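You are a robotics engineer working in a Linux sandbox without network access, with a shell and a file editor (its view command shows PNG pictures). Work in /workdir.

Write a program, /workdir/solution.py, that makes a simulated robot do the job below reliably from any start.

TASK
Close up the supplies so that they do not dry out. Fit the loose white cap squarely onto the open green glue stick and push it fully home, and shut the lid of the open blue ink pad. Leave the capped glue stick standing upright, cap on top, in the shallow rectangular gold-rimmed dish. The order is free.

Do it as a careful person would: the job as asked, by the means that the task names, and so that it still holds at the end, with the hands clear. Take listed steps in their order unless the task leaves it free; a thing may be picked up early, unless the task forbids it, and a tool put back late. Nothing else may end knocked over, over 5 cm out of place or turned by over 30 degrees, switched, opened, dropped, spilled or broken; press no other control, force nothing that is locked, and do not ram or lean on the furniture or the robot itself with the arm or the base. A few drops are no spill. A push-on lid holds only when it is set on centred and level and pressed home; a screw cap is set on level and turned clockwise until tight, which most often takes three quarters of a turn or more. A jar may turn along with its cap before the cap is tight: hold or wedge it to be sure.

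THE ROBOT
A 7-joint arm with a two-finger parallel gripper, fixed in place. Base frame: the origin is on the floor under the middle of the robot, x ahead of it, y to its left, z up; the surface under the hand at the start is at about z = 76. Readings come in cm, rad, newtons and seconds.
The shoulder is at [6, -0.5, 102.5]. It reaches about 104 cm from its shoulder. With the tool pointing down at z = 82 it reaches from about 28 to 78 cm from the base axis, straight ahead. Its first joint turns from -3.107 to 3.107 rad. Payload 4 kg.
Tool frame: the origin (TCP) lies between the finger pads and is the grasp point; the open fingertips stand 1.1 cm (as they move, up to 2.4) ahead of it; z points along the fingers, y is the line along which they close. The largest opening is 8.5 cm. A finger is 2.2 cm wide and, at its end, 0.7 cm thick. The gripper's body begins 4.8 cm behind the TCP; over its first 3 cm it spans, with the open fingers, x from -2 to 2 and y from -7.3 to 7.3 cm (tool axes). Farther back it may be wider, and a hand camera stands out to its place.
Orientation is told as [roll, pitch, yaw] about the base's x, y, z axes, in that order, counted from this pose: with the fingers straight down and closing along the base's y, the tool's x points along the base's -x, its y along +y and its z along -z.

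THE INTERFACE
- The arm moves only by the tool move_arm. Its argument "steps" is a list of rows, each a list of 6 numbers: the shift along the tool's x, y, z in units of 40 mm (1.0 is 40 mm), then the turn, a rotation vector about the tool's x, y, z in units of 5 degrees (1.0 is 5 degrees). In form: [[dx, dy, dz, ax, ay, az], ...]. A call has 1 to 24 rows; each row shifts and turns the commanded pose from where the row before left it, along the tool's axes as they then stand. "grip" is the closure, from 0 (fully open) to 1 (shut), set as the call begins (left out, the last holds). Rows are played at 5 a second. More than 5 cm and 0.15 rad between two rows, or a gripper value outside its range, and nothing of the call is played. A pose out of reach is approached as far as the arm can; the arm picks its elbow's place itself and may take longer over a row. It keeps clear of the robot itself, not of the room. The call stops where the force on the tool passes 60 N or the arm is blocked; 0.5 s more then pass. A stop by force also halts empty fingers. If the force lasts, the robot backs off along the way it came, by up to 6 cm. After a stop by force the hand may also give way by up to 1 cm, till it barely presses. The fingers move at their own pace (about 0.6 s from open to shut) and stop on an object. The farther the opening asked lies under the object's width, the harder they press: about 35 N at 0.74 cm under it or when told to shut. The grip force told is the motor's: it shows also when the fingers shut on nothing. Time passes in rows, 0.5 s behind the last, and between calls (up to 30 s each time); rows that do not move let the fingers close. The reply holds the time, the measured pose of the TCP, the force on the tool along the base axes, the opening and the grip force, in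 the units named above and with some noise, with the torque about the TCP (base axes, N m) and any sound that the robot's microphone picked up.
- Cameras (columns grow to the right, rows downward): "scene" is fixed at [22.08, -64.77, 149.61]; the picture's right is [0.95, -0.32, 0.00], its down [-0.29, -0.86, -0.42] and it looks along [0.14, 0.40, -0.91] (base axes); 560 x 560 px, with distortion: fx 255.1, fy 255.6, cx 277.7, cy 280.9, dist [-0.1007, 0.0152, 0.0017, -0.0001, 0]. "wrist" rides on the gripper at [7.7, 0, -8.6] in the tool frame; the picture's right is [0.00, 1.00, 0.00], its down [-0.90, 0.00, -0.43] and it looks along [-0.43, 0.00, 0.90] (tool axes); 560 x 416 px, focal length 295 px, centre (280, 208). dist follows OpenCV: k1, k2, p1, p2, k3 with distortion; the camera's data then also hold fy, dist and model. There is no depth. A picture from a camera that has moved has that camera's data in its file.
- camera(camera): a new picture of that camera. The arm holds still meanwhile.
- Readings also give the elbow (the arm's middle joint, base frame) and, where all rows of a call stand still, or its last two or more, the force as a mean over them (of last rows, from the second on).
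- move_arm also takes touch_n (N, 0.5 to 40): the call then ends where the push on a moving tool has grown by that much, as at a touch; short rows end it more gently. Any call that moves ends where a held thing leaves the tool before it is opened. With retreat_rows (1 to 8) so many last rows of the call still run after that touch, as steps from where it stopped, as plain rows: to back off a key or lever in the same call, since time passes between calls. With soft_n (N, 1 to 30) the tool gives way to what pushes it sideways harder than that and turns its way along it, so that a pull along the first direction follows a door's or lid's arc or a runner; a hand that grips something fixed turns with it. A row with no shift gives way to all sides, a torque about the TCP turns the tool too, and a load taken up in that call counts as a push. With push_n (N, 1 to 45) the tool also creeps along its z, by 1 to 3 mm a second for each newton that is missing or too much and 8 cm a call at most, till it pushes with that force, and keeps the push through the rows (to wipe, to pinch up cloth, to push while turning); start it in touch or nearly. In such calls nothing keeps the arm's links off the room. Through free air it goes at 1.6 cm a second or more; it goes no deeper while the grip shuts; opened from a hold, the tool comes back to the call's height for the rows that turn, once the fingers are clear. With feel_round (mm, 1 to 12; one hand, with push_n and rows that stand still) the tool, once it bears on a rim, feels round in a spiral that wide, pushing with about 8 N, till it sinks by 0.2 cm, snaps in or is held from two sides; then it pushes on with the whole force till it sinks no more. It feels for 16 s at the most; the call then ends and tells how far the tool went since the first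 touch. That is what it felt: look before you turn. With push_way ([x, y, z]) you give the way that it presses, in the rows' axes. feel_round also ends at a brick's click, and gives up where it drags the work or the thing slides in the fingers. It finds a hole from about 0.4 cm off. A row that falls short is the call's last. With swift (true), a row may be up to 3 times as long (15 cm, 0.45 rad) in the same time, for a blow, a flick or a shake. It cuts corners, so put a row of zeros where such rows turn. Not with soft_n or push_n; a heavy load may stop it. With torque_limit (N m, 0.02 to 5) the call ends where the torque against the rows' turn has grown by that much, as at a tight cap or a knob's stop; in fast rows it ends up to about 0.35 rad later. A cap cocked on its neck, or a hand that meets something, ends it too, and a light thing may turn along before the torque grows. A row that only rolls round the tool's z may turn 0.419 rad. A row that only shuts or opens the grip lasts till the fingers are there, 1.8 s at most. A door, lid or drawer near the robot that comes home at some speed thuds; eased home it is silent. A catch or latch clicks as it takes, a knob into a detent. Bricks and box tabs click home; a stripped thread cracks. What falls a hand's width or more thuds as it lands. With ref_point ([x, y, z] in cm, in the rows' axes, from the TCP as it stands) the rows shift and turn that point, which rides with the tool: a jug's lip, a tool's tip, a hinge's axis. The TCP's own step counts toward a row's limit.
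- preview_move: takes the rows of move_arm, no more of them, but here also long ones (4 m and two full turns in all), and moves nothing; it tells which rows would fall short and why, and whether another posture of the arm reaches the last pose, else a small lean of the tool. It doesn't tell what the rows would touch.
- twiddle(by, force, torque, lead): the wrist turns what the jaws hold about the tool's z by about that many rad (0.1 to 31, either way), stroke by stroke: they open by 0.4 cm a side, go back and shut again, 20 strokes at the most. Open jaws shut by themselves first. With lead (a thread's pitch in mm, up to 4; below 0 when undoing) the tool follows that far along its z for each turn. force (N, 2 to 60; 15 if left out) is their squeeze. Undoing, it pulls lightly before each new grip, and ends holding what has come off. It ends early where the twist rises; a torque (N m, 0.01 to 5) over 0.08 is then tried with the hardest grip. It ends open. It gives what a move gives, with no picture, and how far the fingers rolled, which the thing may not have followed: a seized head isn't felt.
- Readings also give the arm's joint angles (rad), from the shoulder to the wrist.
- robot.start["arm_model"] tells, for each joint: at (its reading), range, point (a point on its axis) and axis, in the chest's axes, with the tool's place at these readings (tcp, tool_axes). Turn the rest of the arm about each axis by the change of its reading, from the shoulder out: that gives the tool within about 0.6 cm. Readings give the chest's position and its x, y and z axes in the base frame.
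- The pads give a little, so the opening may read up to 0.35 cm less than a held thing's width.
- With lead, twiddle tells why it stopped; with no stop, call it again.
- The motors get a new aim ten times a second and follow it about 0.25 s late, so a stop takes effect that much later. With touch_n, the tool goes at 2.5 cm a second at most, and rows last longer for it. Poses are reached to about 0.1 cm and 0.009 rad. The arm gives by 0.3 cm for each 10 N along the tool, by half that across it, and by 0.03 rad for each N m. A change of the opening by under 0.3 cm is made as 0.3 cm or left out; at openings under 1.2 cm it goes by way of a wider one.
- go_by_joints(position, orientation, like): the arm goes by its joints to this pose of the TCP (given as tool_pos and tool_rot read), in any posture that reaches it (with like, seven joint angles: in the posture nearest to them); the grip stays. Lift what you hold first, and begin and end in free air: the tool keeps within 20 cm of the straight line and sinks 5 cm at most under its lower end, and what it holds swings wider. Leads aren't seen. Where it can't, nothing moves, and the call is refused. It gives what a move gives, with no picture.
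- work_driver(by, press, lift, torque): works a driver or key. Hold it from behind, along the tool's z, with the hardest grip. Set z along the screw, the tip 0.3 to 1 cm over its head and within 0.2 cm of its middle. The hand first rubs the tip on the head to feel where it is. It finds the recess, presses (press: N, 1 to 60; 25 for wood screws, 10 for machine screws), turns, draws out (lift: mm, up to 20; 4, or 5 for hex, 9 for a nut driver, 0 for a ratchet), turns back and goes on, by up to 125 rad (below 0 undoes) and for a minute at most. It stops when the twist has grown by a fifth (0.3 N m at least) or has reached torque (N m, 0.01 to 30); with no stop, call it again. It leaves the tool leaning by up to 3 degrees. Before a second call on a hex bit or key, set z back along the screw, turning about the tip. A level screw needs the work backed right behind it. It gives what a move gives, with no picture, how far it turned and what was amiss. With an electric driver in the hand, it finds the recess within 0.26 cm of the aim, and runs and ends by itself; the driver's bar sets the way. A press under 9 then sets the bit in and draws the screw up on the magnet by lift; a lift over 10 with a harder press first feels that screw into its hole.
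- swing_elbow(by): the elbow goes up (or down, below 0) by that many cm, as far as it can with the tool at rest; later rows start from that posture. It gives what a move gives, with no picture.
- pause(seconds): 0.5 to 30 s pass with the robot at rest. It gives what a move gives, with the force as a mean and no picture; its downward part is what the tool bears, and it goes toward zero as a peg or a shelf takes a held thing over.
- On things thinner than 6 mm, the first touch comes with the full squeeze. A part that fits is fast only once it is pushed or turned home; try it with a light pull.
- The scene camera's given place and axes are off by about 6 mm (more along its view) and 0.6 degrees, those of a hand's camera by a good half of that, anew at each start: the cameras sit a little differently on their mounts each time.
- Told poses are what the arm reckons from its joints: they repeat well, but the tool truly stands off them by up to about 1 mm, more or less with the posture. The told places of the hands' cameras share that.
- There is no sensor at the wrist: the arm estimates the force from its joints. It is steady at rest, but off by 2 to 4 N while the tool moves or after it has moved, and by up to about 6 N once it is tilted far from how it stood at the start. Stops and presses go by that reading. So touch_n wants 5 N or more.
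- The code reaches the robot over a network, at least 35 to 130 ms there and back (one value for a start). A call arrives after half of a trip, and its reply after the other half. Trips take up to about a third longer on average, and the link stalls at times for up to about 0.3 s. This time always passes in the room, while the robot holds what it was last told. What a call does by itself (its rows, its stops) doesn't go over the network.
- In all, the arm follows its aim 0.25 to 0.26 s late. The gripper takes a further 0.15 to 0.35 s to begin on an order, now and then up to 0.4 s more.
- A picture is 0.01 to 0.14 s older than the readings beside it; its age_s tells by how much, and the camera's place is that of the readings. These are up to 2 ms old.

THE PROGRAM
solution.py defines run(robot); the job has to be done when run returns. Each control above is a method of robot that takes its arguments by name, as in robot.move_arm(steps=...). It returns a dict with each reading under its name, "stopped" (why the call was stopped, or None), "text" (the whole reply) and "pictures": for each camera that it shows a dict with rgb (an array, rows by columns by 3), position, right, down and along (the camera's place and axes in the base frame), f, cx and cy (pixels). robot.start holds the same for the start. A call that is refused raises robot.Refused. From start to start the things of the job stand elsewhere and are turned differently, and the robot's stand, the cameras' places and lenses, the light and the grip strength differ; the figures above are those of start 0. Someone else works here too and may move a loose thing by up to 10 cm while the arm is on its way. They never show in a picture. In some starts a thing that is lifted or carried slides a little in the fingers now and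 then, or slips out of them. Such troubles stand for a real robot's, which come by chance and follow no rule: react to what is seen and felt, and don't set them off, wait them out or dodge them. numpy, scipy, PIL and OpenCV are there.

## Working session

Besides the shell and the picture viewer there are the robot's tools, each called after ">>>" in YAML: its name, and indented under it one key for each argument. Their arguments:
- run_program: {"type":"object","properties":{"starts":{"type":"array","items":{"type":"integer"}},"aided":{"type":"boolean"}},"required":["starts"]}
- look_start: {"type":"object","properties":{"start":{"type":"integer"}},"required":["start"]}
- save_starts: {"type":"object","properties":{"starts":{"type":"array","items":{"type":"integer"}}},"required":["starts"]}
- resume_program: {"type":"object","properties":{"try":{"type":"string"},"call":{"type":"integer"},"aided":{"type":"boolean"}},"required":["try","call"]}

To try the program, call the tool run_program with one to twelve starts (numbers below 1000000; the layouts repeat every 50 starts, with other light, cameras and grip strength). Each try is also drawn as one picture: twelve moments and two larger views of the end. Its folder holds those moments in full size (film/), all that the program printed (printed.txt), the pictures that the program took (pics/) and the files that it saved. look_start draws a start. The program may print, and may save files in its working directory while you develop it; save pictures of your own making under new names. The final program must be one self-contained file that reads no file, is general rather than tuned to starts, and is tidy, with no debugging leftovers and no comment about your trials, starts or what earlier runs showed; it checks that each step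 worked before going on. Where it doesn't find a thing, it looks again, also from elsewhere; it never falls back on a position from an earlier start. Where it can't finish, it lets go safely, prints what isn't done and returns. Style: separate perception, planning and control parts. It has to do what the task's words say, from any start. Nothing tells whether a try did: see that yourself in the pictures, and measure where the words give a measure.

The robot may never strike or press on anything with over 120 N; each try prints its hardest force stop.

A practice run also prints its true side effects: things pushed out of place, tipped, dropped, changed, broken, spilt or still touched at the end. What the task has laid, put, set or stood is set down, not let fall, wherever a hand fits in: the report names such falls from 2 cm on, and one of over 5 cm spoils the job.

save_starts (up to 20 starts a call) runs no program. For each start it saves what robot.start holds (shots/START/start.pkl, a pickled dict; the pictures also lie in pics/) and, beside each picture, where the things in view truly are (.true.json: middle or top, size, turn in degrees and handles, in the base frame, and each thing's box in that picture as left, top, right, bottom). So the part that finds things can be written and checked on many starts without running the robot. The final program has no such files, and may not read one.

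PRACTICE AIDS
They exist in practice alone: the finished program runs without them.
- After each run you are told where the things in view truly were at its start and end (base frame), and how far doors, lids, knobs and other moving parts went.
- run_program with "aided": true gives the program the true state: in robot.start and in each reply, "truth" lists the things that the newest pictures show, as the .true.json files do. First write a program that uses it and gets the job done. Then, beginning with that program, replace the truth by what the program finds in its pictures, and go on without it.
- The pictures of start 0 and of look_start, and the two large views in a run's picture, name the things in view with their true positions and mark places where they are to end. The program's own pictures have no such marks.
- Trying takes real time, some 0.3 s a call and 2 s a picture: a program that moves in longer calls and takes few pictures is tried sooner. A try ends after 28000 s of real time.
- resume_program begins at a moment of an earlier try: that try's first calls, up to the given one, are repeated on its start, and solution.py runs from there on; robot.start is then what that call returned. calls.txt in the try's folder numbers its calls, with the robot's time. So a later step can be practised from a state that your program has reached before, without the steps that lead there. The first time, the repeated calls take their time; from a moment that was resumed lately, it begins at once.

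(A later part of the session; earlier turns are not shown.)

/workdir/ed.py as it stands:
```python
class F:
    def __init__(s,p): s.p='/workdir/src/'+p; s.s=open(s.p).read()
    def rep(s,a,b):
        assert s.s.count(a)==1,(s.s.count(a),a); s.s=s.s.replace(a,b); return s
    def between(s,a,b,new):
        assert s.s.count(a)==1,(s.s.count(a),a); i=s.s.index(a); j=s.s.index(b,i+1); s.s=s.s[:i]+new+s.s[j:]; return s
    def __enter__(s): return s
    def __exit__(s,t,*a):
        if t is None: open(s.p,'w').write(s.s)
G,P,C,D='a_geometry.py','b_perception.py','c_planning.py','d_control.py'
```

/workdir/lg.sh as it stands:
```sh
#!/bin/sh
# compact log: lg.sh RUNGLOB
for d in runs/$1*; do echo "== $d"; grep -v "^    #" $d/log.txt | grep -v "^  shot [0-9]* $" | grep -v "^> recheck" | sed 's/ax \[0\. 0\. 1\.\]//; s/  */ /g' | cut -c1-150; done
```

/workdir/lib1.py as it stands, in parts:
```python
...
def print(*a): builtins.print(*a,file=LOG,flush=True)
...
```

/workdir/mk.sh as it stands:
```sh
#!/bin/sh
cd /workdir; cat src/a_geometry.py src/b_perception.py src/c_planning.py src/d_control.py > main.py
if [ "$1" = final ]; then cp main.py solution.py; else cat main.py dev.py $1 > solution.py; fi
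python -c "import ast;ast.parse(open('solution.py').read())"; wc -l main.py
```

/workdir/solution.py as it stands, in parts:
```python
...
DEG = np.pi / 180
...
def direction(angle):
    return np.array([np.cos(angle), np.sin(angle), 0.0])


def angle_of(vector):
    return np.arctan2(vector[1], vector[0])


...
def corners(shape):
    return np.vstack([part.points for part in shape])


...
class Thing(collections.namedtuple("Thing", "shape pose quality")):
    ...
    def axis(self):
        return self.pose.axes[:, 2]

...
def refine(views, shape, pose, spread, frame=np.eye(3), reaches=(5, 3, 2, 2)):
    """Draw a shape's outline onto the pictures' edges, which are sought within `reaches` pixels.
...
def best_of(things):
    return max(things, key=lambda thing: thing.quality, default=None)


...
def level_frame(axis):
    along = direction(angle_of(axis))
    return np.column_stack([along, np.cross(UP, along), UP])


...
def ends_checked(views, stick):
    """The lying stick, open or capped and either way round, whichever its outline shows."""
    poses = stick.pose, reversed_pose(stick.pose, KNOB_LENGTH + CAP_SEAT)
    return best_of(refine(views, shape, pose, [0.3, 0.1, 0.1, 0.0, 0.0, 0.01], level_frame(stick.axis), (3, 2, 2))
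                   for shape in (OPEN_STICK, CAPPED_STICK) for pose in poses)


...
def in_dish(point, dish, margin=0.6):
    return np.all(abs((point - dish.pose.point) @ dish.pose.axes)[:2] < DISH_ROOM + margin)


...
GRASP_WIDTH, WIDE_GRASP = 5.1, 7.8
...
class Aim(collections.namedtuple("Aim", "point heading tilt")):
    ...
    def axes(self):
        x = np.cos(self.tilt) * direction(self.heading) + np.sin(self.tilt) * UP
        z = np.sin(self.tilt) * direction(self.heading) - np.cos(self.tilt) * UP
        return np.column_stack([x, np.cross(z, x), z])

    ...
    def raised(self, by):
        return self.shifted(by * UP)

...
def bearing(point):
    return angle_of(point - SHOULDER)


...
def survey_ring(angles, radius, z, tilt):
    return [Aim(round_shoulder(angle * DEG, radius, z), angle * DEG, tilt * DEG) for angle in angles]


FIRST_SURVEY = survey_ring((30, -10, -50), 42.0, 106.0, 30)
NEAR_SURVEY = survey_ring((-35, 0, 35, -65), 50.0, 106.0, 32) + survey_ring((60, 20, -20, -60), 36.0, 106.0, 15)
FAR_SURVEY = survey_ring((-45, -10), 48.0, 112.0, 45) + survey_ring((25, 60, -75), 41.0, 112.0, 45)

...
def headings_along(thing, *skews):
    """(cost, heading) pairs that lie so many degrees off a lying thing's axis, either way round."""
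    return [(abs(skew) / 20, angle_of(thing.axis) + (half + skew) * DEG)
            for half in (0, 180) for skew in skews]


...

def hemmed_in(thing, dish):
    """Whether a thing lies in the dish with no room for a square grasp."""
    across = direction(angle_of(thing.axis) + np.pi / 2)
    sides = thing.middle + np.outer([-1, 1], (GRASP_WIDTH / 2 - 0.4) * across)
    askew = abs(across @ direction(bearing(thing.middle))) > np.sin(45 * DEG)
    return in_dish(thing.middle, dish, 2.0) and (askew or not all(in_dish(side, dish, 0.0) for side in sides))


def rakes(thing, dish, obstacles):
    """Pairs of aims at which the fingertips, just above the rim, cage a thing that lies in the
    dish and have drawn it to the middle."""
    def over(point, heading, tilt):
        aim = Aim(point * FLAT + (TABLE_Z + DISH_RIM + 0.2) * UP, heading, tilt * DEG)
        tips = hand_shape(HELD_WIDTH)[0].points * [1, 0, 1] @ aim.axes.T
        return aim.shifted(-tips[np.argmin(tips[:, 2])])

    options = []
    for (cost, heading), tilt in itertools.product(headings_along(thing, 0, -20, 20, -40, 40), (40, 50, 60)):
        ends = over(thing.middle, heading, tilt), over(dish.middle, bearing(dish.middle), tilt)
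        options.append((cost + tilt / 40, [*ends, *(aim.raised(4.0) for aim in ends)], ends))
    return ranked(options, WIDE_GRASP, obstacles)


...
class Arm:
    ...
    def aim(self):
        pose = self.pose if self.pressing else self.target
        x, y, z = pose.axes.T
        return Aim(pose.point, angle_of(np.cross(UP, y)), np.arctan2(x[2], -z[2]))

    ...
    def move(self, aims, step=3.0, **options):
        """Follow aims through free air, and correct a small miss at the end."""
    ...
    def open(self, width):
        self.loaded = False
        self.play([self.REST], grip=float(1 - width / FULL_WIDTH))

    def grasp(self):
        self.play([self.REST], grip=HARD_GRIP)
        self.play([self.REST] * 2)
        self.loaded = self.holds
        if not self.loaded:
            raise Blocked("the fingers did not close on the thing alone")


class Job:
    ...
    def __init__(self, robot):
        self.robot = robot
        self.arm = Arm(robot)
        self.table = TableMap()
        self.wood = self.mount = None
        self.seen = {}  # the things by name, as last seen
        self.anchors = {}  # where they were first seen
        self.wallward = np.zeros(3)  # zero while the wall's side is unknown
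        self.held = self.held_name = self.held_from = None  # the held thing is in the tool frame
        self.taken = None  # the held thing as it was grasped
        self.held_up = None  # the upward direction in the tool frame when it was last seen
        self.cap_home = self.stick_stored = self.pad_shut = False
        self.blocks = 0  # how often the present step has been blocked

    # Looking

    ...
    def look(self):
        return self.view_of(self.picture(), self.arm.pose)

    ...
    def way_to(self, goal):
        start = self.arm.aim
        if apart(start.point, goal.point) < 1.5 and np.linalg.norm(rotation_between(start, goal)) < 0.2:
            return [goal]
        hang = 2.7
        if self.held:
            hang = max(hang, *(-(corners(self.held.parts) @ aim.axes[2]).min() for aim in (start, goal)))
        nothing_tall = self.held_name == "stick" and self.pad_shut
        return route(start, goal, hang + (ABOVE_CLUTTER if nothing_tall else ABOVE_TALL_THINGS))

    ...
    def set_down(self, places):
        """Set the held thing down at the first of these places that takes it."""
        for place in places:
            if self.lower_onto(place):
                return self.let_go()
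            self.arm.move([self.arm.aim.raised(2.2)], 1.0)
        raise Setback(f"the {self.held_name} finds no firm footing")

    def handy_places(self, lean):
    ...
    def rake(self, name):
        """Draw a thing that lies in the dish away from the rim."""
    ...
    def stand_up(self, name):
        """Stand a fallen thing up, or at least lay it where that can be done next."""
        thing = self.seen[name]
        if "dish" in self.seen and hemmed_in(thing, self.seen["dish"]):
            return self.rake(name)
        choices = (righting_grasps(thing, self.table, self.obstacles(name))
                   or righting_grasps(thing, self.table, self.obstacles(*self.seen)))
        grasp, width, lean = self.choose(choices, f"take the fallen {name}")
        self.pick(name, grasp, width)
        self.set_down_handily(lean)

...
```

```bash
cd /workdir; for r in 027_start34 028_start34 029_start36 029_start38 029_start39 029_start45 029_start46; do ./lg.sh $r | grep -E "==|rake|raised|DROP|note stick.*ax|> pick" | tail -22; done
```

```text
 note stick capped q0.79 mid [ 85.41 -34.88 77.87] ax [ 0.82 -0.57 0. ] TRUE [85.0, -34.6, 77.9] tilt 90
< stand_up raised Setback('there is no clear way to set the stick down')
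 note stick capped q0.85 mid [ 85.4 -34.83 77.87] ax [ 0.82 -0.57 0. ] TRUE [84.9, -34.5, 77.9] tilt 90
> pick stick
 note stick capped q0.80 mid [ 85.43 -34.83 77.87] ax [ 0.82 -0.57 0. ] TRUE [84.9, -34.5, 77.9] tilt 90
 note stick capped q0.79 mid [ 85.39 -34.81 77.87] ax [ 0.82 -0.57 0. ] TRUE [84.9, -34.5, 77.9] tilt 90
< stand_up raised Setback('there is no clear way to set the stick down')
 note stick capped q0.84 mid [ 85.54 -34.89 77.87] ax [ 0.82 -0.57 0. ] TRUE [85.1, -34.6, 77.9] tilt 90
> pick stick
 note stick capped q0.73 mid [ 85.6 -34.89 77.87] ax [ 0.82 -0.57 0. ] TRUE [85.1, -34.6, 77.9] tilt 90
 note stick capped q0.78 mid [ 85.54 -34.86 77.87] ax [ 0.82 -0.57 0. ] TRUE [85.1, -34.6, 77.9] tilt 90
< stand_up raised Setback('there is no clear way to set the stick down')
 note stick capped q0.84 mid [ 85.6 -34.94 78.11] ax [ 0.82 -0.57 -0.05] TRUE [85.2, -34.7, 77.9] tilt 90
> pick stick
 note stick capped q0.70 mid [ 85.79 -35.06 78.11] ax [ 0.82 -0.57 -0.05] TRUE [85.2, -34.7, 77.9] tilt 90
 note stick capped q0.70 mid [ 85.62 -34.97 78.11] ax [ 0.82 -0.57 -0.05] TRUE [85.2, -34.7, 77.9] tilt 90
< stand_up raised Setback('there is no clear way to set the stick down')
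 note stick capped q0.82 mid [ 85.51 -35.17 78.07] ax [ 0.82 -0.58 -0.06] TRUE [85.1, -34.9, 77.9] tilt 90
> pick stick
 note stick capped q0.72 mid [ 85.65 -35.25 78.07] ax [ 0.81 -0.58 -0.06] TRUE [85.1, -34.9, 77.9] tilt 90
 note stick capped q0.73 mid [ 85.5 -35.14 78.07] ax [ 0.81 -0.58 -0.06] TRUE [85.1, -34.9, 77.9] tilt 90
< stand_up raised Setback('there is no clear way to set the stick down')
== runs/028_start34
 note stick open q0.54 mid [ 85.46 -32.32 77.27] ax [ 1. -0.08 0. ] TRUE [85.4, -32.4, 77.9] tilt 90
 note stick capped q0.79 mid [ 85.94 -32.33 77.87] ax [ 1. -0.06 0. ] TRUE [85.4, -32.4, 77.9] tilt 90
> rake stick
 note stick capped q0.83 mid [ 85.13 -35.29 77.87] ax [ 0.86 -0.51 0. ] TRUE [84.7, -35.0, 77.9] tilt 90
> pick stick
 note stick capped q0.74 mid [ 85.2 -35.28 77.87] ax [ 0.86 -0.51 0. ] TRUE [84.7, -35.0, 77.9] tilt 90
 note stick capped q0.80 mid [ 85.14 -35.27 77.87] ax [ 0.86 -0.51 0. ] TRUE [84.7, -35.0, 77.9] tilt 90
 note stick capped q0.88 mid [63.86 16.01 77.27] ax [ 0.27 -0.96 0. ] TRUE [63.7, 16.4, 77.3] tilt 90
> pick stick
 note stick capped q0.79 mid [63.86 15.96 77.27] ax [ 0.26 -0.96 0. ] TRUE [63.7, 16.4, 77.3] tilt 90
 note stick capped q0.79 mid [63.85 15.96 77.27] ax [ 0.27 -0.96 0. ] TRUE [63.7, 16.4, 77.3] tilt 90
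> pick stick
== runs/029_start36
> pick cap
> pick stick
DROP
< lower_onto raised Blocked('the hand met something on its way')
< carry_to_dish raised Blocked('the hand met something on its way')
< lower_onto raised Blocked('the hand met something on its way')
> pick stick
== runs/029_start38
> pick cap
> pick stick
DROP
< carry_to_dish raised Setback('what was held has slipped out')
 note stick capped q0.86 mid [ 36.77 -87.75 77.92] ax [-0.07 -1. 0. ] TRUE [36.8, -87.3, 78.1] tilt 92
> pick stick
 note stick capped q0.79 mid [ 36.77 -87.85 77.92] ax [-0.07 -1. 0. ] TRUE [36.8, -87.3, 78.1] tilt 92
 note stick capped q0.62 mid [ 36.75 -88.19 77.92] ax [-0.06 -1. 0. ] TRUE [36.8, -87.3, 78.1] tilt 92
< lower_onto raised Setback('what was held has slipped out')
< stand_up raised Setback('what was held has slipped out')
 note stick capped q0.89 mid [ 28.64 -71.62 77.42] ax [-0.05 -1. 0. ] TRUE [28.7, -71.2, 77.4] tilt 88
> pick stick
 note stick capped q0.80 mid [ 28.65 -71.61 77.42] ax [-0.05 -1. 0. ] TRUE [28.7, -71.2, 77.4] tilt 88
 note stick capped q0.70 mid [ 28.67 -71.63 77.42] ax [-0.05 -1. 0. ] TRUE [28.7, -71.2, 77.4] tilt 88
 note stick capped q0.88 mid [ 35.94 -52.14 77.03] ax [-0.86 -0.51 0. ] TRUE [36.4, -52.0, 77.3] tilt 90
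> pick stick
 note stick capped q0.65 mid [ 36.21 -52.08 77.03] ax [-0.86 -0.51 0. ] TRUE [36.4, -52.0, 77.3] tilt 90
 note stick capped q0.65 mid [ 36.18 -52.11 77.03] ax [-0.86 -0.51 0. ] TRUE [36.4, -52.0, 77.3] tilt 90
> pick stick
== runs/029_start39
> pick cap
> pick stick
DROP
< carry_to_dish raised Setback('what was held has slipped out')
 note stick capped q0.84 mid [ 87.03 -36.85 78.02] ax [ 1. -0.02 0. ] TRUE [86.5, -36.6, 77.9] tilt 90
> pick stick
 note stick capped q0.73 mid [ 86.87 -36.93 78.02] ax [ 1. -0.02 0. ] TRUE [86.5, -36.6, 77.9] tilt 90
 note stick capped q0.72 mid [ 86.9 -36.93 78.02] ax [ 1. -0.02 0. ] TRUE [86.5, -36.6, 77.9] tilt 90
 note stick capped q0.86 mid [66.15 -7.88 77.17] ax [-0.12 -0.99 0. ] TRUE [66.1, -7.2, 77.3] tilt 90
> pick stick
 note stick capped q0.69 mid [66.08 -7.85 77.17] ax [-0.12 -0.99 0. ] TRUE [66.1, -7.2, 77.3] tilt 90
 note stick capped q0.67 mid [66.07 -7.85 77.17] ax [-0.12 -0.99 0. ] TRUE [66.1, -7.2, 77.3] tilt 90
> pick stick
== runs/029_start45
> pick cap
> pick stick
DROP
< carry_to_dish raised Setback('what was held has slipped out')
 note stick capped q0.91 mid [ 79.47 -34.7 78.8 ] ax [-0.92 0.3 0.26] TRUE [80.0, -35.0, 78.9] tilt 76
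> rake stick
 note stick capped q0.76 mid [ 80.9 -34.65 77.86] ax [-0.97 0.24 0.08] TRUE [80.5, -34.6, 78.8] tilt 77
> pick stick
 note stick capped q0.38 mid [ 80.7 -34.48 77.86] ax [-0.96 0.26 0.08] TRUE [80.5, -34.6, 78.8] tilt 77
 note stick capped q0.40 mid [ 80.49 -34.39 77.86] ax [-0.96 0.26 0.08] TRUE [80.5, -34.6, 78.8] tilt 77
< pick raised Blocked('the fingers met something on their way to the stick')
< stand_up raised Blocked('the fingers met something on their way to the stick')
 note stick capped q0.85 mid [ 81.31 -34.76 78.55] ax [-0.92 0.24 0.31] TRUE [82.0, -35.0, 78.8] tilt 77
> pick stick
 note stick capped q0.67 mid [ 81.42 -34.84 78.55] ax [-0.92 0.23 0.31] TRUE [82.0, -35.0, 78.8] tilt 77
 note stick capped q0.61 mid [ 81.46 -34.81 78.55] ax [-0.92 0.23 0.31] TRUE [82.0, -35.0, 78.8] tilt 77
 note stick capped q0.88 mid [63.56 17.86 77.16] ax [ 0.3 -0.95 0. ] TRUE [63.5, 18.3, 77.3] tilt 90
> pick stick
 note stick capped q0.77 mid [63.61 18.06 77.16] ax [ 0.3 -0.95 0. ] TRUE [63.5, 18.3, 77.3] tilt 90
 note stick capped q0.77 mid [63.63 18.04 77.16] ax [ 0.3 -0.95 0. ] TRUE [63.5, 18.3, 77.3] tilt 90
> pick stick
== runs/029_start46
> pick cap
> pick stick
DROP
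< lower_onto raised Setback('what was held has slipped out')
< carry_to_dish raised Setback('what was held has slipped out')
 note stick capped q0.83 mid [ 82.37 -36.29 78.33] ax [-0.59 -0.81 -0.03] TRUE [82.5, -36.0, 77.9] tilt 90
> rake stick
 note stick capped q0.81 mid [ 85.51 -35.97 77.91] ax [-1. 0.02 0. ] TRUE [85.8, -36.0, 77.9] tilt 90
> pick stick
 note stick capped q0.73 mid [ 85.65 -35.99 77.91] ax [-1. 0.02 0. ] TRUE [85.8, -36.0, 77.9] tilt 90
 note stick capped q0.70 mid [ 85.57 -36. 77.91] ax [-1. 0.01 0. ] TRUE [85.8, -36.0, 77.9] tilt 90
> pick stick
```

```bash
cd /workdir; cat > e.py <<'EOF'
from ed import *
with F(C) as f:
    f.rep('''NEAR_SURVEY = survey_ring((-35, 0, 35, -65), 50.0, 106.0, 32) + survey_ring((60, 20, -20, -60), 36.0, 106.0, 15)
''','''NEAR_SURVEY = (survey_ring((-35, 0, 35, -65), 50.0, 106.0, 32)
               + survey_ring((60, 20, -20, -60), 36.0, 106.0, 15))
''')
    f.between('def hemmed_in(', 'def rakes(', '''def hemmed_in(thing, dish):
    """Whether a thing lies flat in the dish with no room for a square grasp."""
    across = direction(angle_of(thing.axis) + np.pi / 2)
    sides = thing.middle + np.outer([-1, 1], (GRASP_WIDTH / 2 - 0.4) * across)
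    cramped = not all(in_dish(side, dish, 0.0) for side in sides)
    askew = abs(across @ direction(bearing(thing.middle))) > np.sin(45 * DEG)
    return in_dish(thing.middle, dish, 2.0) and abs(thing.axis[2]) < 0.15 and (cramped or askew)


''')
    f.rep('''    for (cost, heading), tilt in itertools.product(headings_along(thing, 0, -20, 20, -40, 40), (40, 50, 60)):
''','''    headings = headings_along(thing, 0, -20, 20, -40, 40)
    for (cost, heading), tilt in itertools.product(headings, (40, 50, 60)):
''')
with F(P if False else G) as f: pass
with F(P) as f:
    f.rep('''    return best_of(refine(views, shape, pose, [0.3, 0.1, 0.1, 0.0, 0.0, 0.01], level_frame(stick.axis), (3, 2, 2))
''','''    spread = [0.3, 0.1, 0.1, 0.0, 0.0, 0.01]
    return best_of(refine(views, shape, pose, spread, level_frame(stick.axis), (3, 2, 2))
''')
with F(D) as f:
    f.rep('''        self.blocks = 0  # how often the present step has been blocked
''','''        self.blocks = 0  # how often the present step has been blocked
        self.just_raked = False
''')
    f.rep('''        if "dish" in self.seen and hemmed_in(thing, self.seen["dish"]):
            return self.rake(name)
''','''        hemmed = "dish" in self.seen and hemmed_in(thing, self.seen["dish"])
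        self.just_raked = hemmed and not self.just_raked
        if self.just_raked:
            return self.rake(name)
''')
    f.rep('''            hang = max(hang, *(-(corners(self.held.parts) @ aim.axes[2]).min() for aim in (start, goal)))
''','''            hang = max(hang, *(-(corners(self.held.parts) @ aim.axes[2]).min() for aim in (start, goal)))
            hang += 0.0 if self.hold_known else 5.0
''')
    f.rep('''            self.arm.move([self.arm.aim.raised(2.2)], 1.0)
            self.set_down([self.held_from, self.held_from,''','''            self.arm.move([self.arm.aim.raised(2.2)], 1.0)
            self.look()
            self.set_down([self.held_from, self.held_from,''')
EOF
python e.py; ./mk.sh final; awk 'length>110{print FILENAME": "FNR": "length}' solution.py; awk '{c[int(length/5)*5]++} END{for(k in c) if (k>=95) print k, c[k]}' solution.py
python - <<'EOF'
import ast,re,collections
s=open('/workdir/solution.py').read(); t=ast.parse(s)
names=set()
for n in ast.walk(t):
    if isinstance(n,(ast.FunctionDef,ast.ClassDef)): names.add(n.name)
for n in t.body:
    if isinstance(n,ast.Assign):
        for x in ast.walk(n):
            if isinstance(x,ast.Name) and isinstance(x.ctx,ast.Store): names.add(x.id)
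for n in sorted(names):
    if len(re.findall(r'\b'+n+r'\b',s))<2: print('unused',n)
# unused locals
for fn in ast.walk(t):
    if isinstance(fn,ast.FunctionDef):
        st={x.id for x in ast.walk(fn) if isinstance(x,ast.Name) and isinstance(x.ctx,ast.Store)}|{a.arg for a in fn.args.args}
        ld={x.id for x in ast.walk(fn) if isinstance(x,ast.Name) and isinstance(x.ctx,ast.Load)}
        u=st-ld-{'_','self'}
        if u: print(fn.name,u)
EOF
```

```text
1624 main.py
95 81
unused run
```

>>> run_program:
  starts: [200,201,202,203,204,205,206,207,208,209,210,211]

```text
start 200: the program ran to its end; ended at 209 s after 109 calls; force stops 0; side effects: none; picture: runs/030_start200/film.png
truly, at the start (base frame, cm): glue stick middle [65.4, -24.7, 80.1], turned -111.0 degrees; blue ink pad lid middle [64.6, -41.5, 80.5], turned to 110.1 degrees (shut 0.0, open 150.0); gold-rimmed dish middle [35.2, -85.9, 77.1], turned 135.0 degrees; white chipboard tag middle [26.9, -35.4, 76.1], turned 126.0 degrees; brown chipboard tag middle [33.9, -42.4, 76.1], turned 142.0 degrees; glue stick cap middle [55.9, -30.4, 77.3], turned 135.0 degrees; red marker middle [48.8, -44.4, 76.8], turned 121.0 degrees; red marker cap middle [44.2, -47.0, 76.8], turned 121.0 degrees; memories stamp middle [19.1, -44.5, 77.5], turned 130.0 degrees; crepe glue eraser middle [12.7, -33.9, 76.5], turned 147.0 degrees; hello stamp middle [26.2, -51.6, 77.5], turned 139.0 degrees
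truly, at the end (base frame, cm): glue stick middle [33.8, -86.7, 80.8], turned -158.0 degrees; blue ink pad lid middle [68.8, -37.4, 77.6], turned to -0.0 degrees (shut 0.0, open 150.0); gold-rimmed dish middle [35.2, -85.9, 77.1], turned 135.0 degrees; ball-tipped scoring stylus middle [22.0, -72.9, 76.4], turned 23.0 degrees; glue stick cap middle [33.8, -86.7, 84.6], turned 96.0 degrees; pencil middle [33.9, -59.4, 76.4], turned -137.0 degrees; camper card middle [40.4, -75.2, 76.6], its own corners [[46.7, -74.7, 76.5], [41.7, -69.0, 76.7], [34.0, -75.7, 76.5], [39.0, -81.4, 76.4]], 100% lying open; card with little trees middle [40.2, -76.1, 76.5], its own corners [[46.5, -75.2, 76.4], [41.2, -69.8, 76.6], [33.9, -76.9, 76.3], [39.2, -82.4, 76.3]], 100% lying open; peach striped card middle [41.0, -76.6, 76.3], its own corners [[47.3, -75.6, 76.3], [41.8, -70.3, 76.6], [34.7, -77.5, 76.3], [40.1, -82.9, 76.3]], 100% lying open; gold diamond charm middle [35.8, -82.7, 76.8], turned 160.0 degrees; width stop middle [41.8, -80.4, 78.0], slid to 0.0 (shut 0.0, open 9.0); hello stamp middle [26.2, -51.6, 77.5], turned 139.0 degrees; black offcut middle [46.9, -69.0, 76.6], its own corners [[52.3, -67.5, 76.4], [43.8, -64.3, 76.3], [41.4, -70.4, 76.5], [50.0, -73.7, 76.5]], 100% lying open; gold aeroplane middle [38.0, -86.2, 76.8], turned 157.0 degrees; clear charm box middle [50.0, -59.1, 77.6], turned 123.0 degrees; gold button middle [50.0, -59.4, 76.8], turned -123.0 degrees
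truly, parts that move: blue ink pad lid turns from 0 (shut) to 150 (open) degrees: 110.1 at the start, -0 to 110.1 on the way, -0 at the end; red ink pad lid turns from 0 (shut) to 150 (open) degrees: -0 at the start, -0 to -0 on the way, -0 at the end; trimmer rail turns from 0 (shut) to 100 (open) degrees: -0 at the start, -0 to -0 on the way, -0 at the end; width stop slides from 0 (shut) to 90 (open) mm: 0 at the start, 0 to 0 on the way, 0 at the end
Done.

start 201: the program ran to its end; ended at 227 s after 107 calls; force stops 0; side effects: none; picture: runs/030_start201/film.png
truly, at the start (base frame, cm): glue stick middle [33.5, 16.9, 80.1], turned 77.0 degrees; blue ink pad lid middle [75.0, 16.3, 80.5], turned to 110.1 degrees (shut 0.0, open 150.0); gold-rimmed dish middle [85.7, -35.9, 77.1], turned 180.0 degrees; memories stamp middle [45.0, -18.0, 77.5], turned 175.0 degrees; white chipboard tag middle [44.0, -6.0, 76.1], turned 171.0 degrees; hello stamp middle [55.0, -18.0, 77.5], turned -176.0 degrees; brown chipboard tag middle [54.0, -6.0, 76.1], turned -173.0 degrees; crepe glue eraser middle [33.0, -15.0, 76.5], turned -168.0 degrees; red ink pad lid middle [39.0, -29.9, 77.6], turned to -0.0 degrees (shut 0.0, open 150.0); red marker cap middle [64.5, -2.0, 76.8], turned 166.0 degrees; red ink pad middle [39.0, -30.0, 76.7], turned 180.0 degrees; pencil middle [66.0, -18.0, 76.4], turned -92.0 degrees; red marker middle [65.9, 3.1, 76.8], turned 166.0 degrees; gold button middle [74.8, -8.7, 76.8], turned -61.0 degrees
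truly, at the end (base frame, cm): glue stick middle [85.4, -37.7, 80.8], turned 38.0 degrees; blue ink pad lid middle [75.1, 22.1, 77.6], turned to -0.0 degrees (shut 0.0, open 150.0); gold-rimmed dish middle [85.7, -35.9, 77.1], turned 180.0 degrees; ball-tipped scoring stylus middle [67.1, -36.0, 76.4], turned 68.0 degrees; glue stick cap middle [85.4, -37.7, 84.6], turned 155.0 degrees; pencil middle [66.0, -18.0, 76.4], turned -92.0 degrees; camper card middle [81.7, -24.7, 76.6], its own corners [[85.8, -19.8, 76.5], [78.2, -19.3, 76.7], [77.6, -29.5, 76.5], [85.1, -30.0, 76.4]], 100% lying open; card with little trees middle [82.2, -25.4, 76.5], its own corners [[86.1, -20.3, 76.4], [78.5, -20.3, 76.6], [78.4, -30.4, 76.3], [86.0, -30.5, 76.3]], 100% lying open; peach striped card middle [83.1, -25.2, 76.3], its own corners [[86.8, -20.0, 76.3], [79.3, -20.1, 76.6], [79.4, -30.3, 76.3], [86.9, -30.2, 76.3]], 100% lying open; gold diamond charm middle [83.8, -33.2, 76.8], turned -155.0 degrees; width stop middle [86.4, -27.3, 78.0], slid to 0.0 (shut 0.0, open 9.0); hello stamp middle [55.0, -18.0, 77.5], turned -176.0 degrees; black offcut middle [81.9, -15.6, 76.6], its own corners [[84.7, -10.7, 76.4], [76.4, -14.5, 76.3], [79.1, -20.5, 76.5], [87.4, -16.8, 76.5]], 100% lying open; gold aeroplane middle [87.8, -34.1, 76.8], turned -158.0 degrees; gold button middle [74.8, -8.7, 76.8], turned -61.0 degrees; clear charm box middle [77.2, -6.5, 77.6], turned 168.0 degrees
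truly, parts that move: blue ink pad lid turns from 0 (shut) to 150 (open) degrees: 110.1 at the start, -0 to 110.1 on the way, -0 at the end; red ink pad lid turns from 0 (shut) to 150 (open) degrees: -0 at the start, -0 to -0 on the way, -0 at the end; spray cleaner trigger turns from 0 (shut) to 20 (open) degrees: -0 at the start, -0 to -0 on the way, -0 at the end; daylight lamp switch rocker turns from -7 (shut) to 7 (open) degrees: 7 at the start, 7 to 7 on the way, 7 at the end; top left embellishment cabinet drawer slides from 0 (shut) to 125 (open) mm: 0 at the start, 0 to 0 on the way, 0 at the end; middle left embellishment cabinet drawer slides from 0 (shut) to 125 (open) mm: 0 at the start, 0 to 0 on the way, 0 at the end; bottom left embellishment cabinet drawer slides from 0 (shut) to 125 (open) mm: 0 at the start, 0 to 0 on the way, 0 at the end; middle middle embellishment cabinet drawer slides from 0 (shut) to 125 (open) mm: 0 at the start, 0 to 0 on the way, 0 at the end
Done.

start 202: the program ran to its end; ended at 219 s after 108 calls; force stops 0; side effects: none; picture: runs/030_start202/film.png
truly, at the start (base frame, cm): glue stick middle [57.4, 12.3, 80.1], turned -67.0 degrees; blue ink pad lid middle [75.0, 16.3, 80.5], turned to 110.1 degrees (shut 0.0, open 150.0); gold-rimmed dish middle [85.7, -35.9, 77.1], turned 180.0 degrees; glue stick cap middle [61.0, 18.0, 77.3], turned 180.0 degrees; blue ink pad middle [75.0, 22.0, 76.7], turned 180.0 degrees; red marker middle [65.9, 3.1, 76.8], turned 166.0 degrees
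truly, at the end (base frame, cm): glue stick middle [85.1, -37.3, 80.8], turned -90.0 degrees; blue ink pad lid middle [75.1, 22.1, 77.6], turned to -0.0 degrees (shut 0.0, open 150.0); gold-rimmed dish middle [85.7, -35.9, 77.1], turned 180.0 degrees; ball-tipped scoring stylus middle [67.1, -36.0, 76.4], turned 68.0 degrees; glue stick cap middle [85.1, -37.3, 84.6], turned 137.0 degrees; pencil middle [66.0, -18.0, 76.4], turned -92.0 degrees; camper card middle [81.7, -24.7, 76.6], its own corners [[85.8, -19.8, 76.5], [78.2, -19.3, 76.7], [77.6, -29.5, 76.5], [85.1, -30.0, 76.4]], 100% lying open; card with little trees middle [82.2, -25.4, 76.5], its own corners [[86.1, -20.3, 76.4], [78.5, -20.3, 76.6], [78.4, -30.4, 76.3], [86.0, -30.5, 76.3]], 100% lying open; peach striped card middle [83.1, -25.2, 76.3], its own corners [[86.8, -20.0, 76.3], [79.3, -20.1, 76.6], [79.4, -30.3, 76.3], [86.9, -30.2, 76.3]], 100% lying open; gold diamond charm middle [83.8, -33.2, 76.8], turned -155.0 degrees; width stop middle [86.4, -27.3, 78.0], slid to 0.0 (shut 0.0, open 9.0); hello stamp middle [55.0, -18.0, 77.5], turned -176.0 degrees; black offcut middle [81.9, -15.6, 76.6], its own corners [[84.7, -10.7, 76.4], [76.4, -14.5, 76.3], [79.1, -20.5, 76.5], [87.4, -16.8, 76.5]], 100% lying open; gold aeroplane middle [87.8, -34.1, 76.8], turned -158.0 degrees; clear charm box middle [77.2, -6.5, 77.6], turned 168.0 degrees; gold button middle [77.3, -6.7, 76.8], turned -78.0 degrees
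truly, parts that move: blue ink pad lid turns from 0 (shut) to 150 (open) degrees: 110.1 at the start, -0 to 110.1 on the way, -0 at the end; red ink pad lid turns from 0 (shut) to 150 (open) degrees: -0 at the start, -0 to -0 on the way, -0 at the end; top left embellishment cabinet drawer slides from 0 (shut) to 125 (open) mm: 0 at the start, 0 to 0 on the way, 0 at the end; middle left embellishment cabinet drawer slides from 0 (shut) to 125 (open) mm: 0 at the start, 0 to 0 on the way, 0 at the end; bottom left embellishment cabinet drawer slides from 0 (shut) to 125 (open) mm: 0 at the start, 0 to 0 on the way, 0 at the end; top middle embellishment cabinet drawer slides from 0 (shut) to 125 (open) mm: 0 at the start, 0 to 0 on the way, 0 at the end; middle middle embellishment cabinet drawer slides from 0 (shut) to 125 (open) mm: 0 at the start, 0 to 0 on the way, 0 at the end; bottom middle embellishment cabinet drawer slides from 0 (shut) to 125 (open) mm: 0 at the start, 0 to 0 on the way, 0 at the end
Done.

start 203: the program ran to its end; ended at 219 s after 110 calls; force stops 0; side effects: none; picture: runs/030_start203/film.png
truly, at the start (base frame, cm): glue stick middle [45.1, -16.5, 80.1], turned -149.0 degrees; blue ink pad lid middle [64.6, -41.5, 80.5], turned to 110.1 degrees (shut 0.0, open 150.0); gold-rimmed dish middle [35.2, -85.9, 77.1], turned 135.0 degrees; white chipboard tag middle [26.9, -35.4, 76.1], turned 126.0 degrees; memories stamp middle [19.1, -44.5, 77.5], turned 130.0 degrees; brown chipboard tag middle [33.9, -42.4, 76.1], turned 142.0 degrees; crepe glue eraser middle [12.7, -33.9, 76.5], turned 147.0 degrees; hello stamp middle [26.2, -51.6, 77.5], turned 139.0 degrees; red marker cap middle [44.2,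 -47.0, 76.8], turned 121.0 degrees; red ink pad lid middle [6.5, -48.7, 77.6], turned to -0.0 degrees (shut 0.0, open 150.0); red ink pad middle [6.4, -48.8, 76.7], turned 135.0 degrees; red marker middle [48.8, -44.4, 76.8], turned 121.0 degrees; pencil middle [33.9, -59.4, 76.4], turned -137.0 degrees; glue stick cap middle [55.9, -30.4, 77.3], turned 135.0 degrees; gold button middle [46.8, -59.0, 76.8], turned -106.0 degrees
truly, at the end (base frame, cm): glue stick middle [34.1, -87.1, 80.8], turned 162.0 degrees; blue ink pad lid middle [68.8, -37.4, 77.6], turned to -0.0 degrees (shut 0.0, open 150.0); gold-rimmed dish middle [35.2, -85.9, 77.1], turned 135.0 degrees; ball-tipped scoring stylus middle [22.0, -72.9, 76.4], turned 23.0 degrees; glue stick cap middle [34.1, -87.1, 84.7], turned 96.0 degrees; camper card middle [40.4, -75.2, 76.6], its own corners [[46.7, -74.7, 76.5], [41.7, -69.0, 76.7], [34.0, -75.7, 76.5], [39.0, -81.4, 76.4]], 100% lying open; pencil middle [33.9, -59.4, 76.4], turned -137.0 degrees; card with little trees middle [40.2, -76.1, 76.5], its own corners [[46.5, -75.2, 76.4], [41.2, -69.8, 76.6], [33.9, -76.9, 76.3], [39.2, -82.4, 76.3]], 100% lying open; peach striped card middle [41.0, -76.6, 76.3], its own corners [[47.3, -75.6, 76.3], [41.8, -70.3, 76.6], [34.7, -77.5, 76.3], [40.1, -82.9, 76.3]], 100% lying open; gold diamond charm middle [35.8, -82.7, 76.8], turned 160.0 degrees; width stop middle [41.8, -80.4, 78.0], slid to 0.0 (shut 0.0, open 9.0); black offcut middle [46.9, -69.0, 76.6], its own corners [[52.3, -67.5, 76.4], [43.8, -64.3, 76.3], [41.4, -70.4, 76.5], [50.0, -73.7, 76.5]], 100% lying open; hello stamp middle [26.2, -51.6, 77.5], turned 139.0 degrees; gold aeroplane middle [38.0, -86.2, 76.8], turned 157.0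 degrees; clear charm box middle [50.0, -59.1, 77.6], turned 123.0 degrees; gold button middle [50.0, -59.4, 76.8], turned -123.0 degrees
truly, parts that move: blue ink pad lid turns from 0 (shut) to 150 (open) degrees: 110.1 at the start, -0 to 110.1 on the way, -0 at the end; red ink pad lid turns from 0 (shut) to 150 (open) degrees: -0 at the start, -0 to -0 on the way, -0 at the end; trimmer rail turns from 0 (shut) to 100 (open) degrees: -0 at the start, -0 to -0 on the way, -0 at the end; width stop slides from 0 (shut) to 90 (open) mm: 0 at the start, 0 to 0 on the way, 0 at the end
Done.

start 204: the program ran to its end; ended at 647 s after 338 calls; force stops 0; side effects: none; picture: runs/030_start204/film.png
truly, at the start (base frame, cm): glue stick middle [32.8, 2.1, 80.1], turned 17.0 degrees; blue ink pad lid middle [75.0, 16.3, 80.5], turned to 110.1 degrees (shut 0.0, open 150.0); gold-rimmed dish middle [85.7, -35.9, 77.1], turned 180.0 degrees; memories stamp middle [45.0, -18.0, 77.5], turned 175.0 degrees; hello stamp middle [55.0, -18.0, 77.5], turned -176.0 degrees; white chipboard tag middle [44.0, -6.0, 76.1], turned 171.0 degrees; crepe glue eraser middle [33.0, -15.0, 76.5], turned -168.0 degrees; red ink pad lid middle [39.0, -29.9, 77.6], turned to -0.0 degrees (shut 0.0, open 150.0); brown chipboard tag middle [54.0, -6.0, 76.1], turned -173.0 degrees; red ink pad middle [39.0, -30.0, 76.7], turned 180.0 degrees; pencil middle [66.0, -18.0, 76.4], turned -92.0 degrees; red marker cap middle [64.5, -2.0, 76.8], turned 166.0 degrees; red marker middle [65.9, 3.1, 76.8], turned 166.0 degrees
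truly, at the end (base frame, cm): glue stick middle [85.3, -37.6, 80.8], turned 2.0 degrees; blue ink pad lid middle [75.1, 22.1, 77.6], turned to -0.0 degrees (shut 0.0, open 150.0); gold-rimmed dish middle [85.7, -35.9, 77.1], turned 180.0 degrees; ball-tipped scoring stylus middle [67.1, -36.0, 76.4], turned 68.0 degrees; glue stick cap middle [85.3, -37.6, 84.6], turned 133.0 degrees; pencil middle [66.0, -18.0, 76.4], turned -92.0 degrees; camper card middle [81.7, -24.7, 76.6], its own corners [[85.8, -19.8, 76.5], [78.2, -19.3, 76.7], [77.6, -29.5, 76.5], [85.1, -30.0, 76.4]], 100% lying open; card with little trees middle [82.2, -25.4, 76.5], its own corners [[86.1, -20.3, 76.4], [78.5, -20.3, 76.6], [78.4, -30.4, 76.3], [86.0, -30.5, 76.3]], 100% lying open; peach striped card middle [83.1, -25.2, 76.3], its own corners [[86.8, -20.0, 76.3], [79.3, -20.1, 76.6], [79.4, -30.3, 76.3], [86.9, -30.2, 76.3]], 100% lying open; gold diamond charm middle [83.8, -33.2, 76.8], turned -155.0 degrees; width stop middle [86.4, -27.3, 78.0], slid to 0.0 (shut 0.0, open 9.0); hello stamp middle [55.0, -18.0, 77.5], turned -176.0 degrees; black offcut middle [81.9, -15.6, 76.6], its own corners [[84.7, -10.7, 76.4], [76.4, -14.5, 76.3], [79.1, -20.5, 76.5], [87.4, -16.8, 76.5]], 100% lying open; gold aeroplane middle [87.8, -34.1, 76.8], turned -158.0 degrees; gold button middle [74.8, -8.7, 76.8], turned -61.0 degrees; bead cup middle [68.0, -53.0, 79.3], turned 180.0 degrees
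truly, parts that move: blue ink pad lid turns from 0 (shut) to 150 (open) degrees: 110.1 at the start, -0 to 110.1 on the way, -0 at the end; red ink pad lid turns from 0 (shut) to 150 (open) degrees: -0 at the start, -0 to -0 on the way, -0 at the end; daylight lamp switch rocker turns from -7 (shut) to 7 (open) degrees: 7 at the start, 7 to 7 on the way, 7 at the end; top left embellishment cabinet drawer slides from 0 (shut) to 125 (open) mm: 0 at the start, 0 to 0 on the way, 0 at the end; middle left embellishment cabinet drawer slides from 0 (shut) to 125 (open) mm: 0 at the start, 0 to 0 on the way, 0 at the end; bottom left embellishment cabinet drawer slides from 0 (shut) to 125 (open) mm: 0 at the start, 0 to 0 on the way, 0 at the end; top middle embellishment cabinet drawer slides from 0 (shut) to 125 (open) mm: 0 at the start, 0 to 0 on the way, 0 at the end; middle middle embellishment cabinet drawer slides from 0 (shut) to 125 (open) mm: 0 at the start, 0 to 0 on the way, 0 at the end
Setback: what was held has slipped out.
Setback: what was held has slipped out.
Setback: what was held has slipped out.
Setback: the cap has shifted in the fingers.
Setback: the cap has shifted in the fingers.
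Done.

start 205: the program ran to its end; ended at 226 s after 109 calls; force stops 0; side effects: none; picture: runs/030_start205/film.png
truly, at the start (base frame, cm): glue stick middle [40.1, 26.9, 80.1], turned -56.0 degrees; blue ink pad lid middle [75.0, 16.3, 80.5], turned to 110.1 degrees (shut 0.0, open 150.0); gold-rimmed dish middle [85.7, -35.8, 77.1], turned 180.0 degrees; brown chipboard tag middle [54.0, -6.0, 76.1], turned -173.0 degrees; white chipboard tag middle [44.0, -6.0, 76.1], turned 171.0 degrees; red marker cap middle [64.5, -2.0, 76.8], turned 166.0 degrees; hello stamp middle [55.0, -18.0, 77.5], turned -176.0 degrees; memories stamp middle [45.0, -18.0, 77.5], turned 175.0 degrees; red marker middle [65.9, 3.1, 76.8], turned 166.0 degrees; glue stick cap middle [61.0, 18.0, 77.3], turned -180.0 degrees; crepe glue eraser middle [33.0, -15.0, 76.5], turned -168.0 degrees; pencil middle [66.0, -18.0, 76.4], turned -92.0 degrees; gold button middle [74.8, -8.6, 76.8], turned -61.0 degrees; gold button middle [76.1, -2.8, 76.8], turned -146.0 degrees; gold button middle [77.1, -3.5, 77.1], turned -27.0 degrees; gold button middle [76.9, -4.6, 76.8], turned -112.0 degrees
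truly, at the end (base frame, cm): glue stick middle [85.8, -37.5, 80.8], turned -120.0 degrees; blue ink pad lid middle [75.1, 22.2, 77.6], turned to -0.0 degrees (shut 0.0, open 150.0); gold-rimmed dish middle [85.7, -35.8, 77.1], turned 180.0 degrees; ball-tipped scoring stylus middle [67.1, -36.0, 76.4], turned 68.0 degrees; glue stick cap middle [85.8, -37.5, 84.6], turned 137.0 degrees; pencil middle [66.0, -18.0, 76.4], turned -92.0 degrees; camper card middle [81.7, -24.6, 76.6], its own corners [[85.8, -19.8, 76.5], [78.2, -19.3, 76.7], [77.6, -29.5, 76.5], [85.1, -30.0, 76.4]], 100% lying open; card with little trees middle [82.2, -25.4, 76.5], its own corners [[86.1, -20.3, 76.4], [78.5, -20.2, 76.6], [78.4, -30.4, 76.3], [86.0, -30.5, 76.3]], 100% lying open; peach striped card middle [83.1, -25.2, 76.3], its own corners [[86.8, -20.0, 76.3], [79.3, -20.1, 76.6], [79.4, -30.3, 76.3], [87.0, -30.2, 76.3]], 100% lying open; gold diamond charm middle [83.8, -33.1, 76.8], turned -155.0 degrees; width stop middle [86.4, -27.3, 78.0], slid to 0.0 (shut 0.0, open 9.0); hello stamp middle [55.0, -18.0, 77.5], turned -176.0 degrees; black offcut middle [81.9, -15.6, 76.6], its own corners [[84.7, -10.7, 76.4], [76.4, -14.5, 76.3], [79.1, -20.5, 76.5], [87.5, -16.7, 76.5]], 100% lying open; gold aeroplane middle [87.8, -34.1, 76.8], turned -158.0 degrees; bead cup middle [68.0, -53.0, 79.3], turned -180.0 degrees; clear charm box middle [77.2, -6.5, 77.6], turned 168.0 degrees
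truly, parts that move: blue ink pad lid turns from 0 (shut) to 150 (open) degrees: 110.1 at the start, -0 to 110.1 on the way, -0 at the end; red ink pad lid turns from 0 (shut) to 150 (open) degrees: -0 at the start, -0 to -0 on the way, -0 at the end; spray cleaner trigger turns from 0 (shut) to 20 (open) degrees: -0 at the start, -0 to -0 on the way, -0 at the end; daylight lamp switch rocker turns from -7 (shut) to 7 (open) degrees: 7 at the start, 7 to 7 on the way, 7 at the end; middle left embellishment cabinet drawer slides from 0 (shut) to 125 (open) mm: 0 at the start, 0 to 0 on the way, 0 at the end; bottom left embellishment cabinet drawer slides from 0 (shut) to 125 (open) mm: 0 at the start, 0 to 0 on the way, 0 at the end; top middle embellishment cabinet drawer slides from 0 (shut) to 125 (open) mm: 0 at the start, 0 to 0 on the way, 0 at the end; middle middle embellishment cabinet drawer slides from 0 (shut) to 125 (open) mm: 0 at the start, 0 to 0 on the way, 0 at the end
Done.

start 206: the program ran to its end; ended at 217 s after 111 calls; force stops 0; side effects: none; picture: runs/030_start206/film.png
truly, at the start (base frame, cm): glue stick middle [55.7, -20.9, 80.1], turned 154.0 degrees; blue ink pad lid middle [64.6, -41.5, 80.5], turned to 110.1 degrees (shut 0.0, open 150.0); gold-rimmed dish middle [35.2, -85.9, 77.1], turned 135.0 degrees; glue stick cap middle [55.9, -30.4, 77.3], turned 135.0 degrees; red marker middle [48.8, -44.4, 76.8], turned 121.0 degrees; red marker cap middle [44.2, -47.0, 76.8], turned 121.0 degrees; brown chipboard tag middle [33.9, -42.4, 76.1], turned 142.0 degrees; blue ink pad middle [68.6, -37.5, 76.7], turned 135.0 degrees; white chipboard tag middle [26.9, -35.4, 76.1], turned 126.0 degrees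; gold button middle [51.8, -55.8, 76.8], turned 169.0 degrees; gold button middle [52.0, -57.0, 77.1], turned -72.0 degrees; gold button middle [52.7, -57.7, 77.4], turned -38.0 degrees; gold button middle [51.1, -57.6, 76.8], turned -157.0 degrees; gold button middle [53.1, -57.4, 76.8], turned 152.0 degrees; gold button middle [53.2, -58.7, 77.1], turned -89.0 degrees; clear charm box middle [50.0, -59.1, 77.6], turned 123.0 degrees
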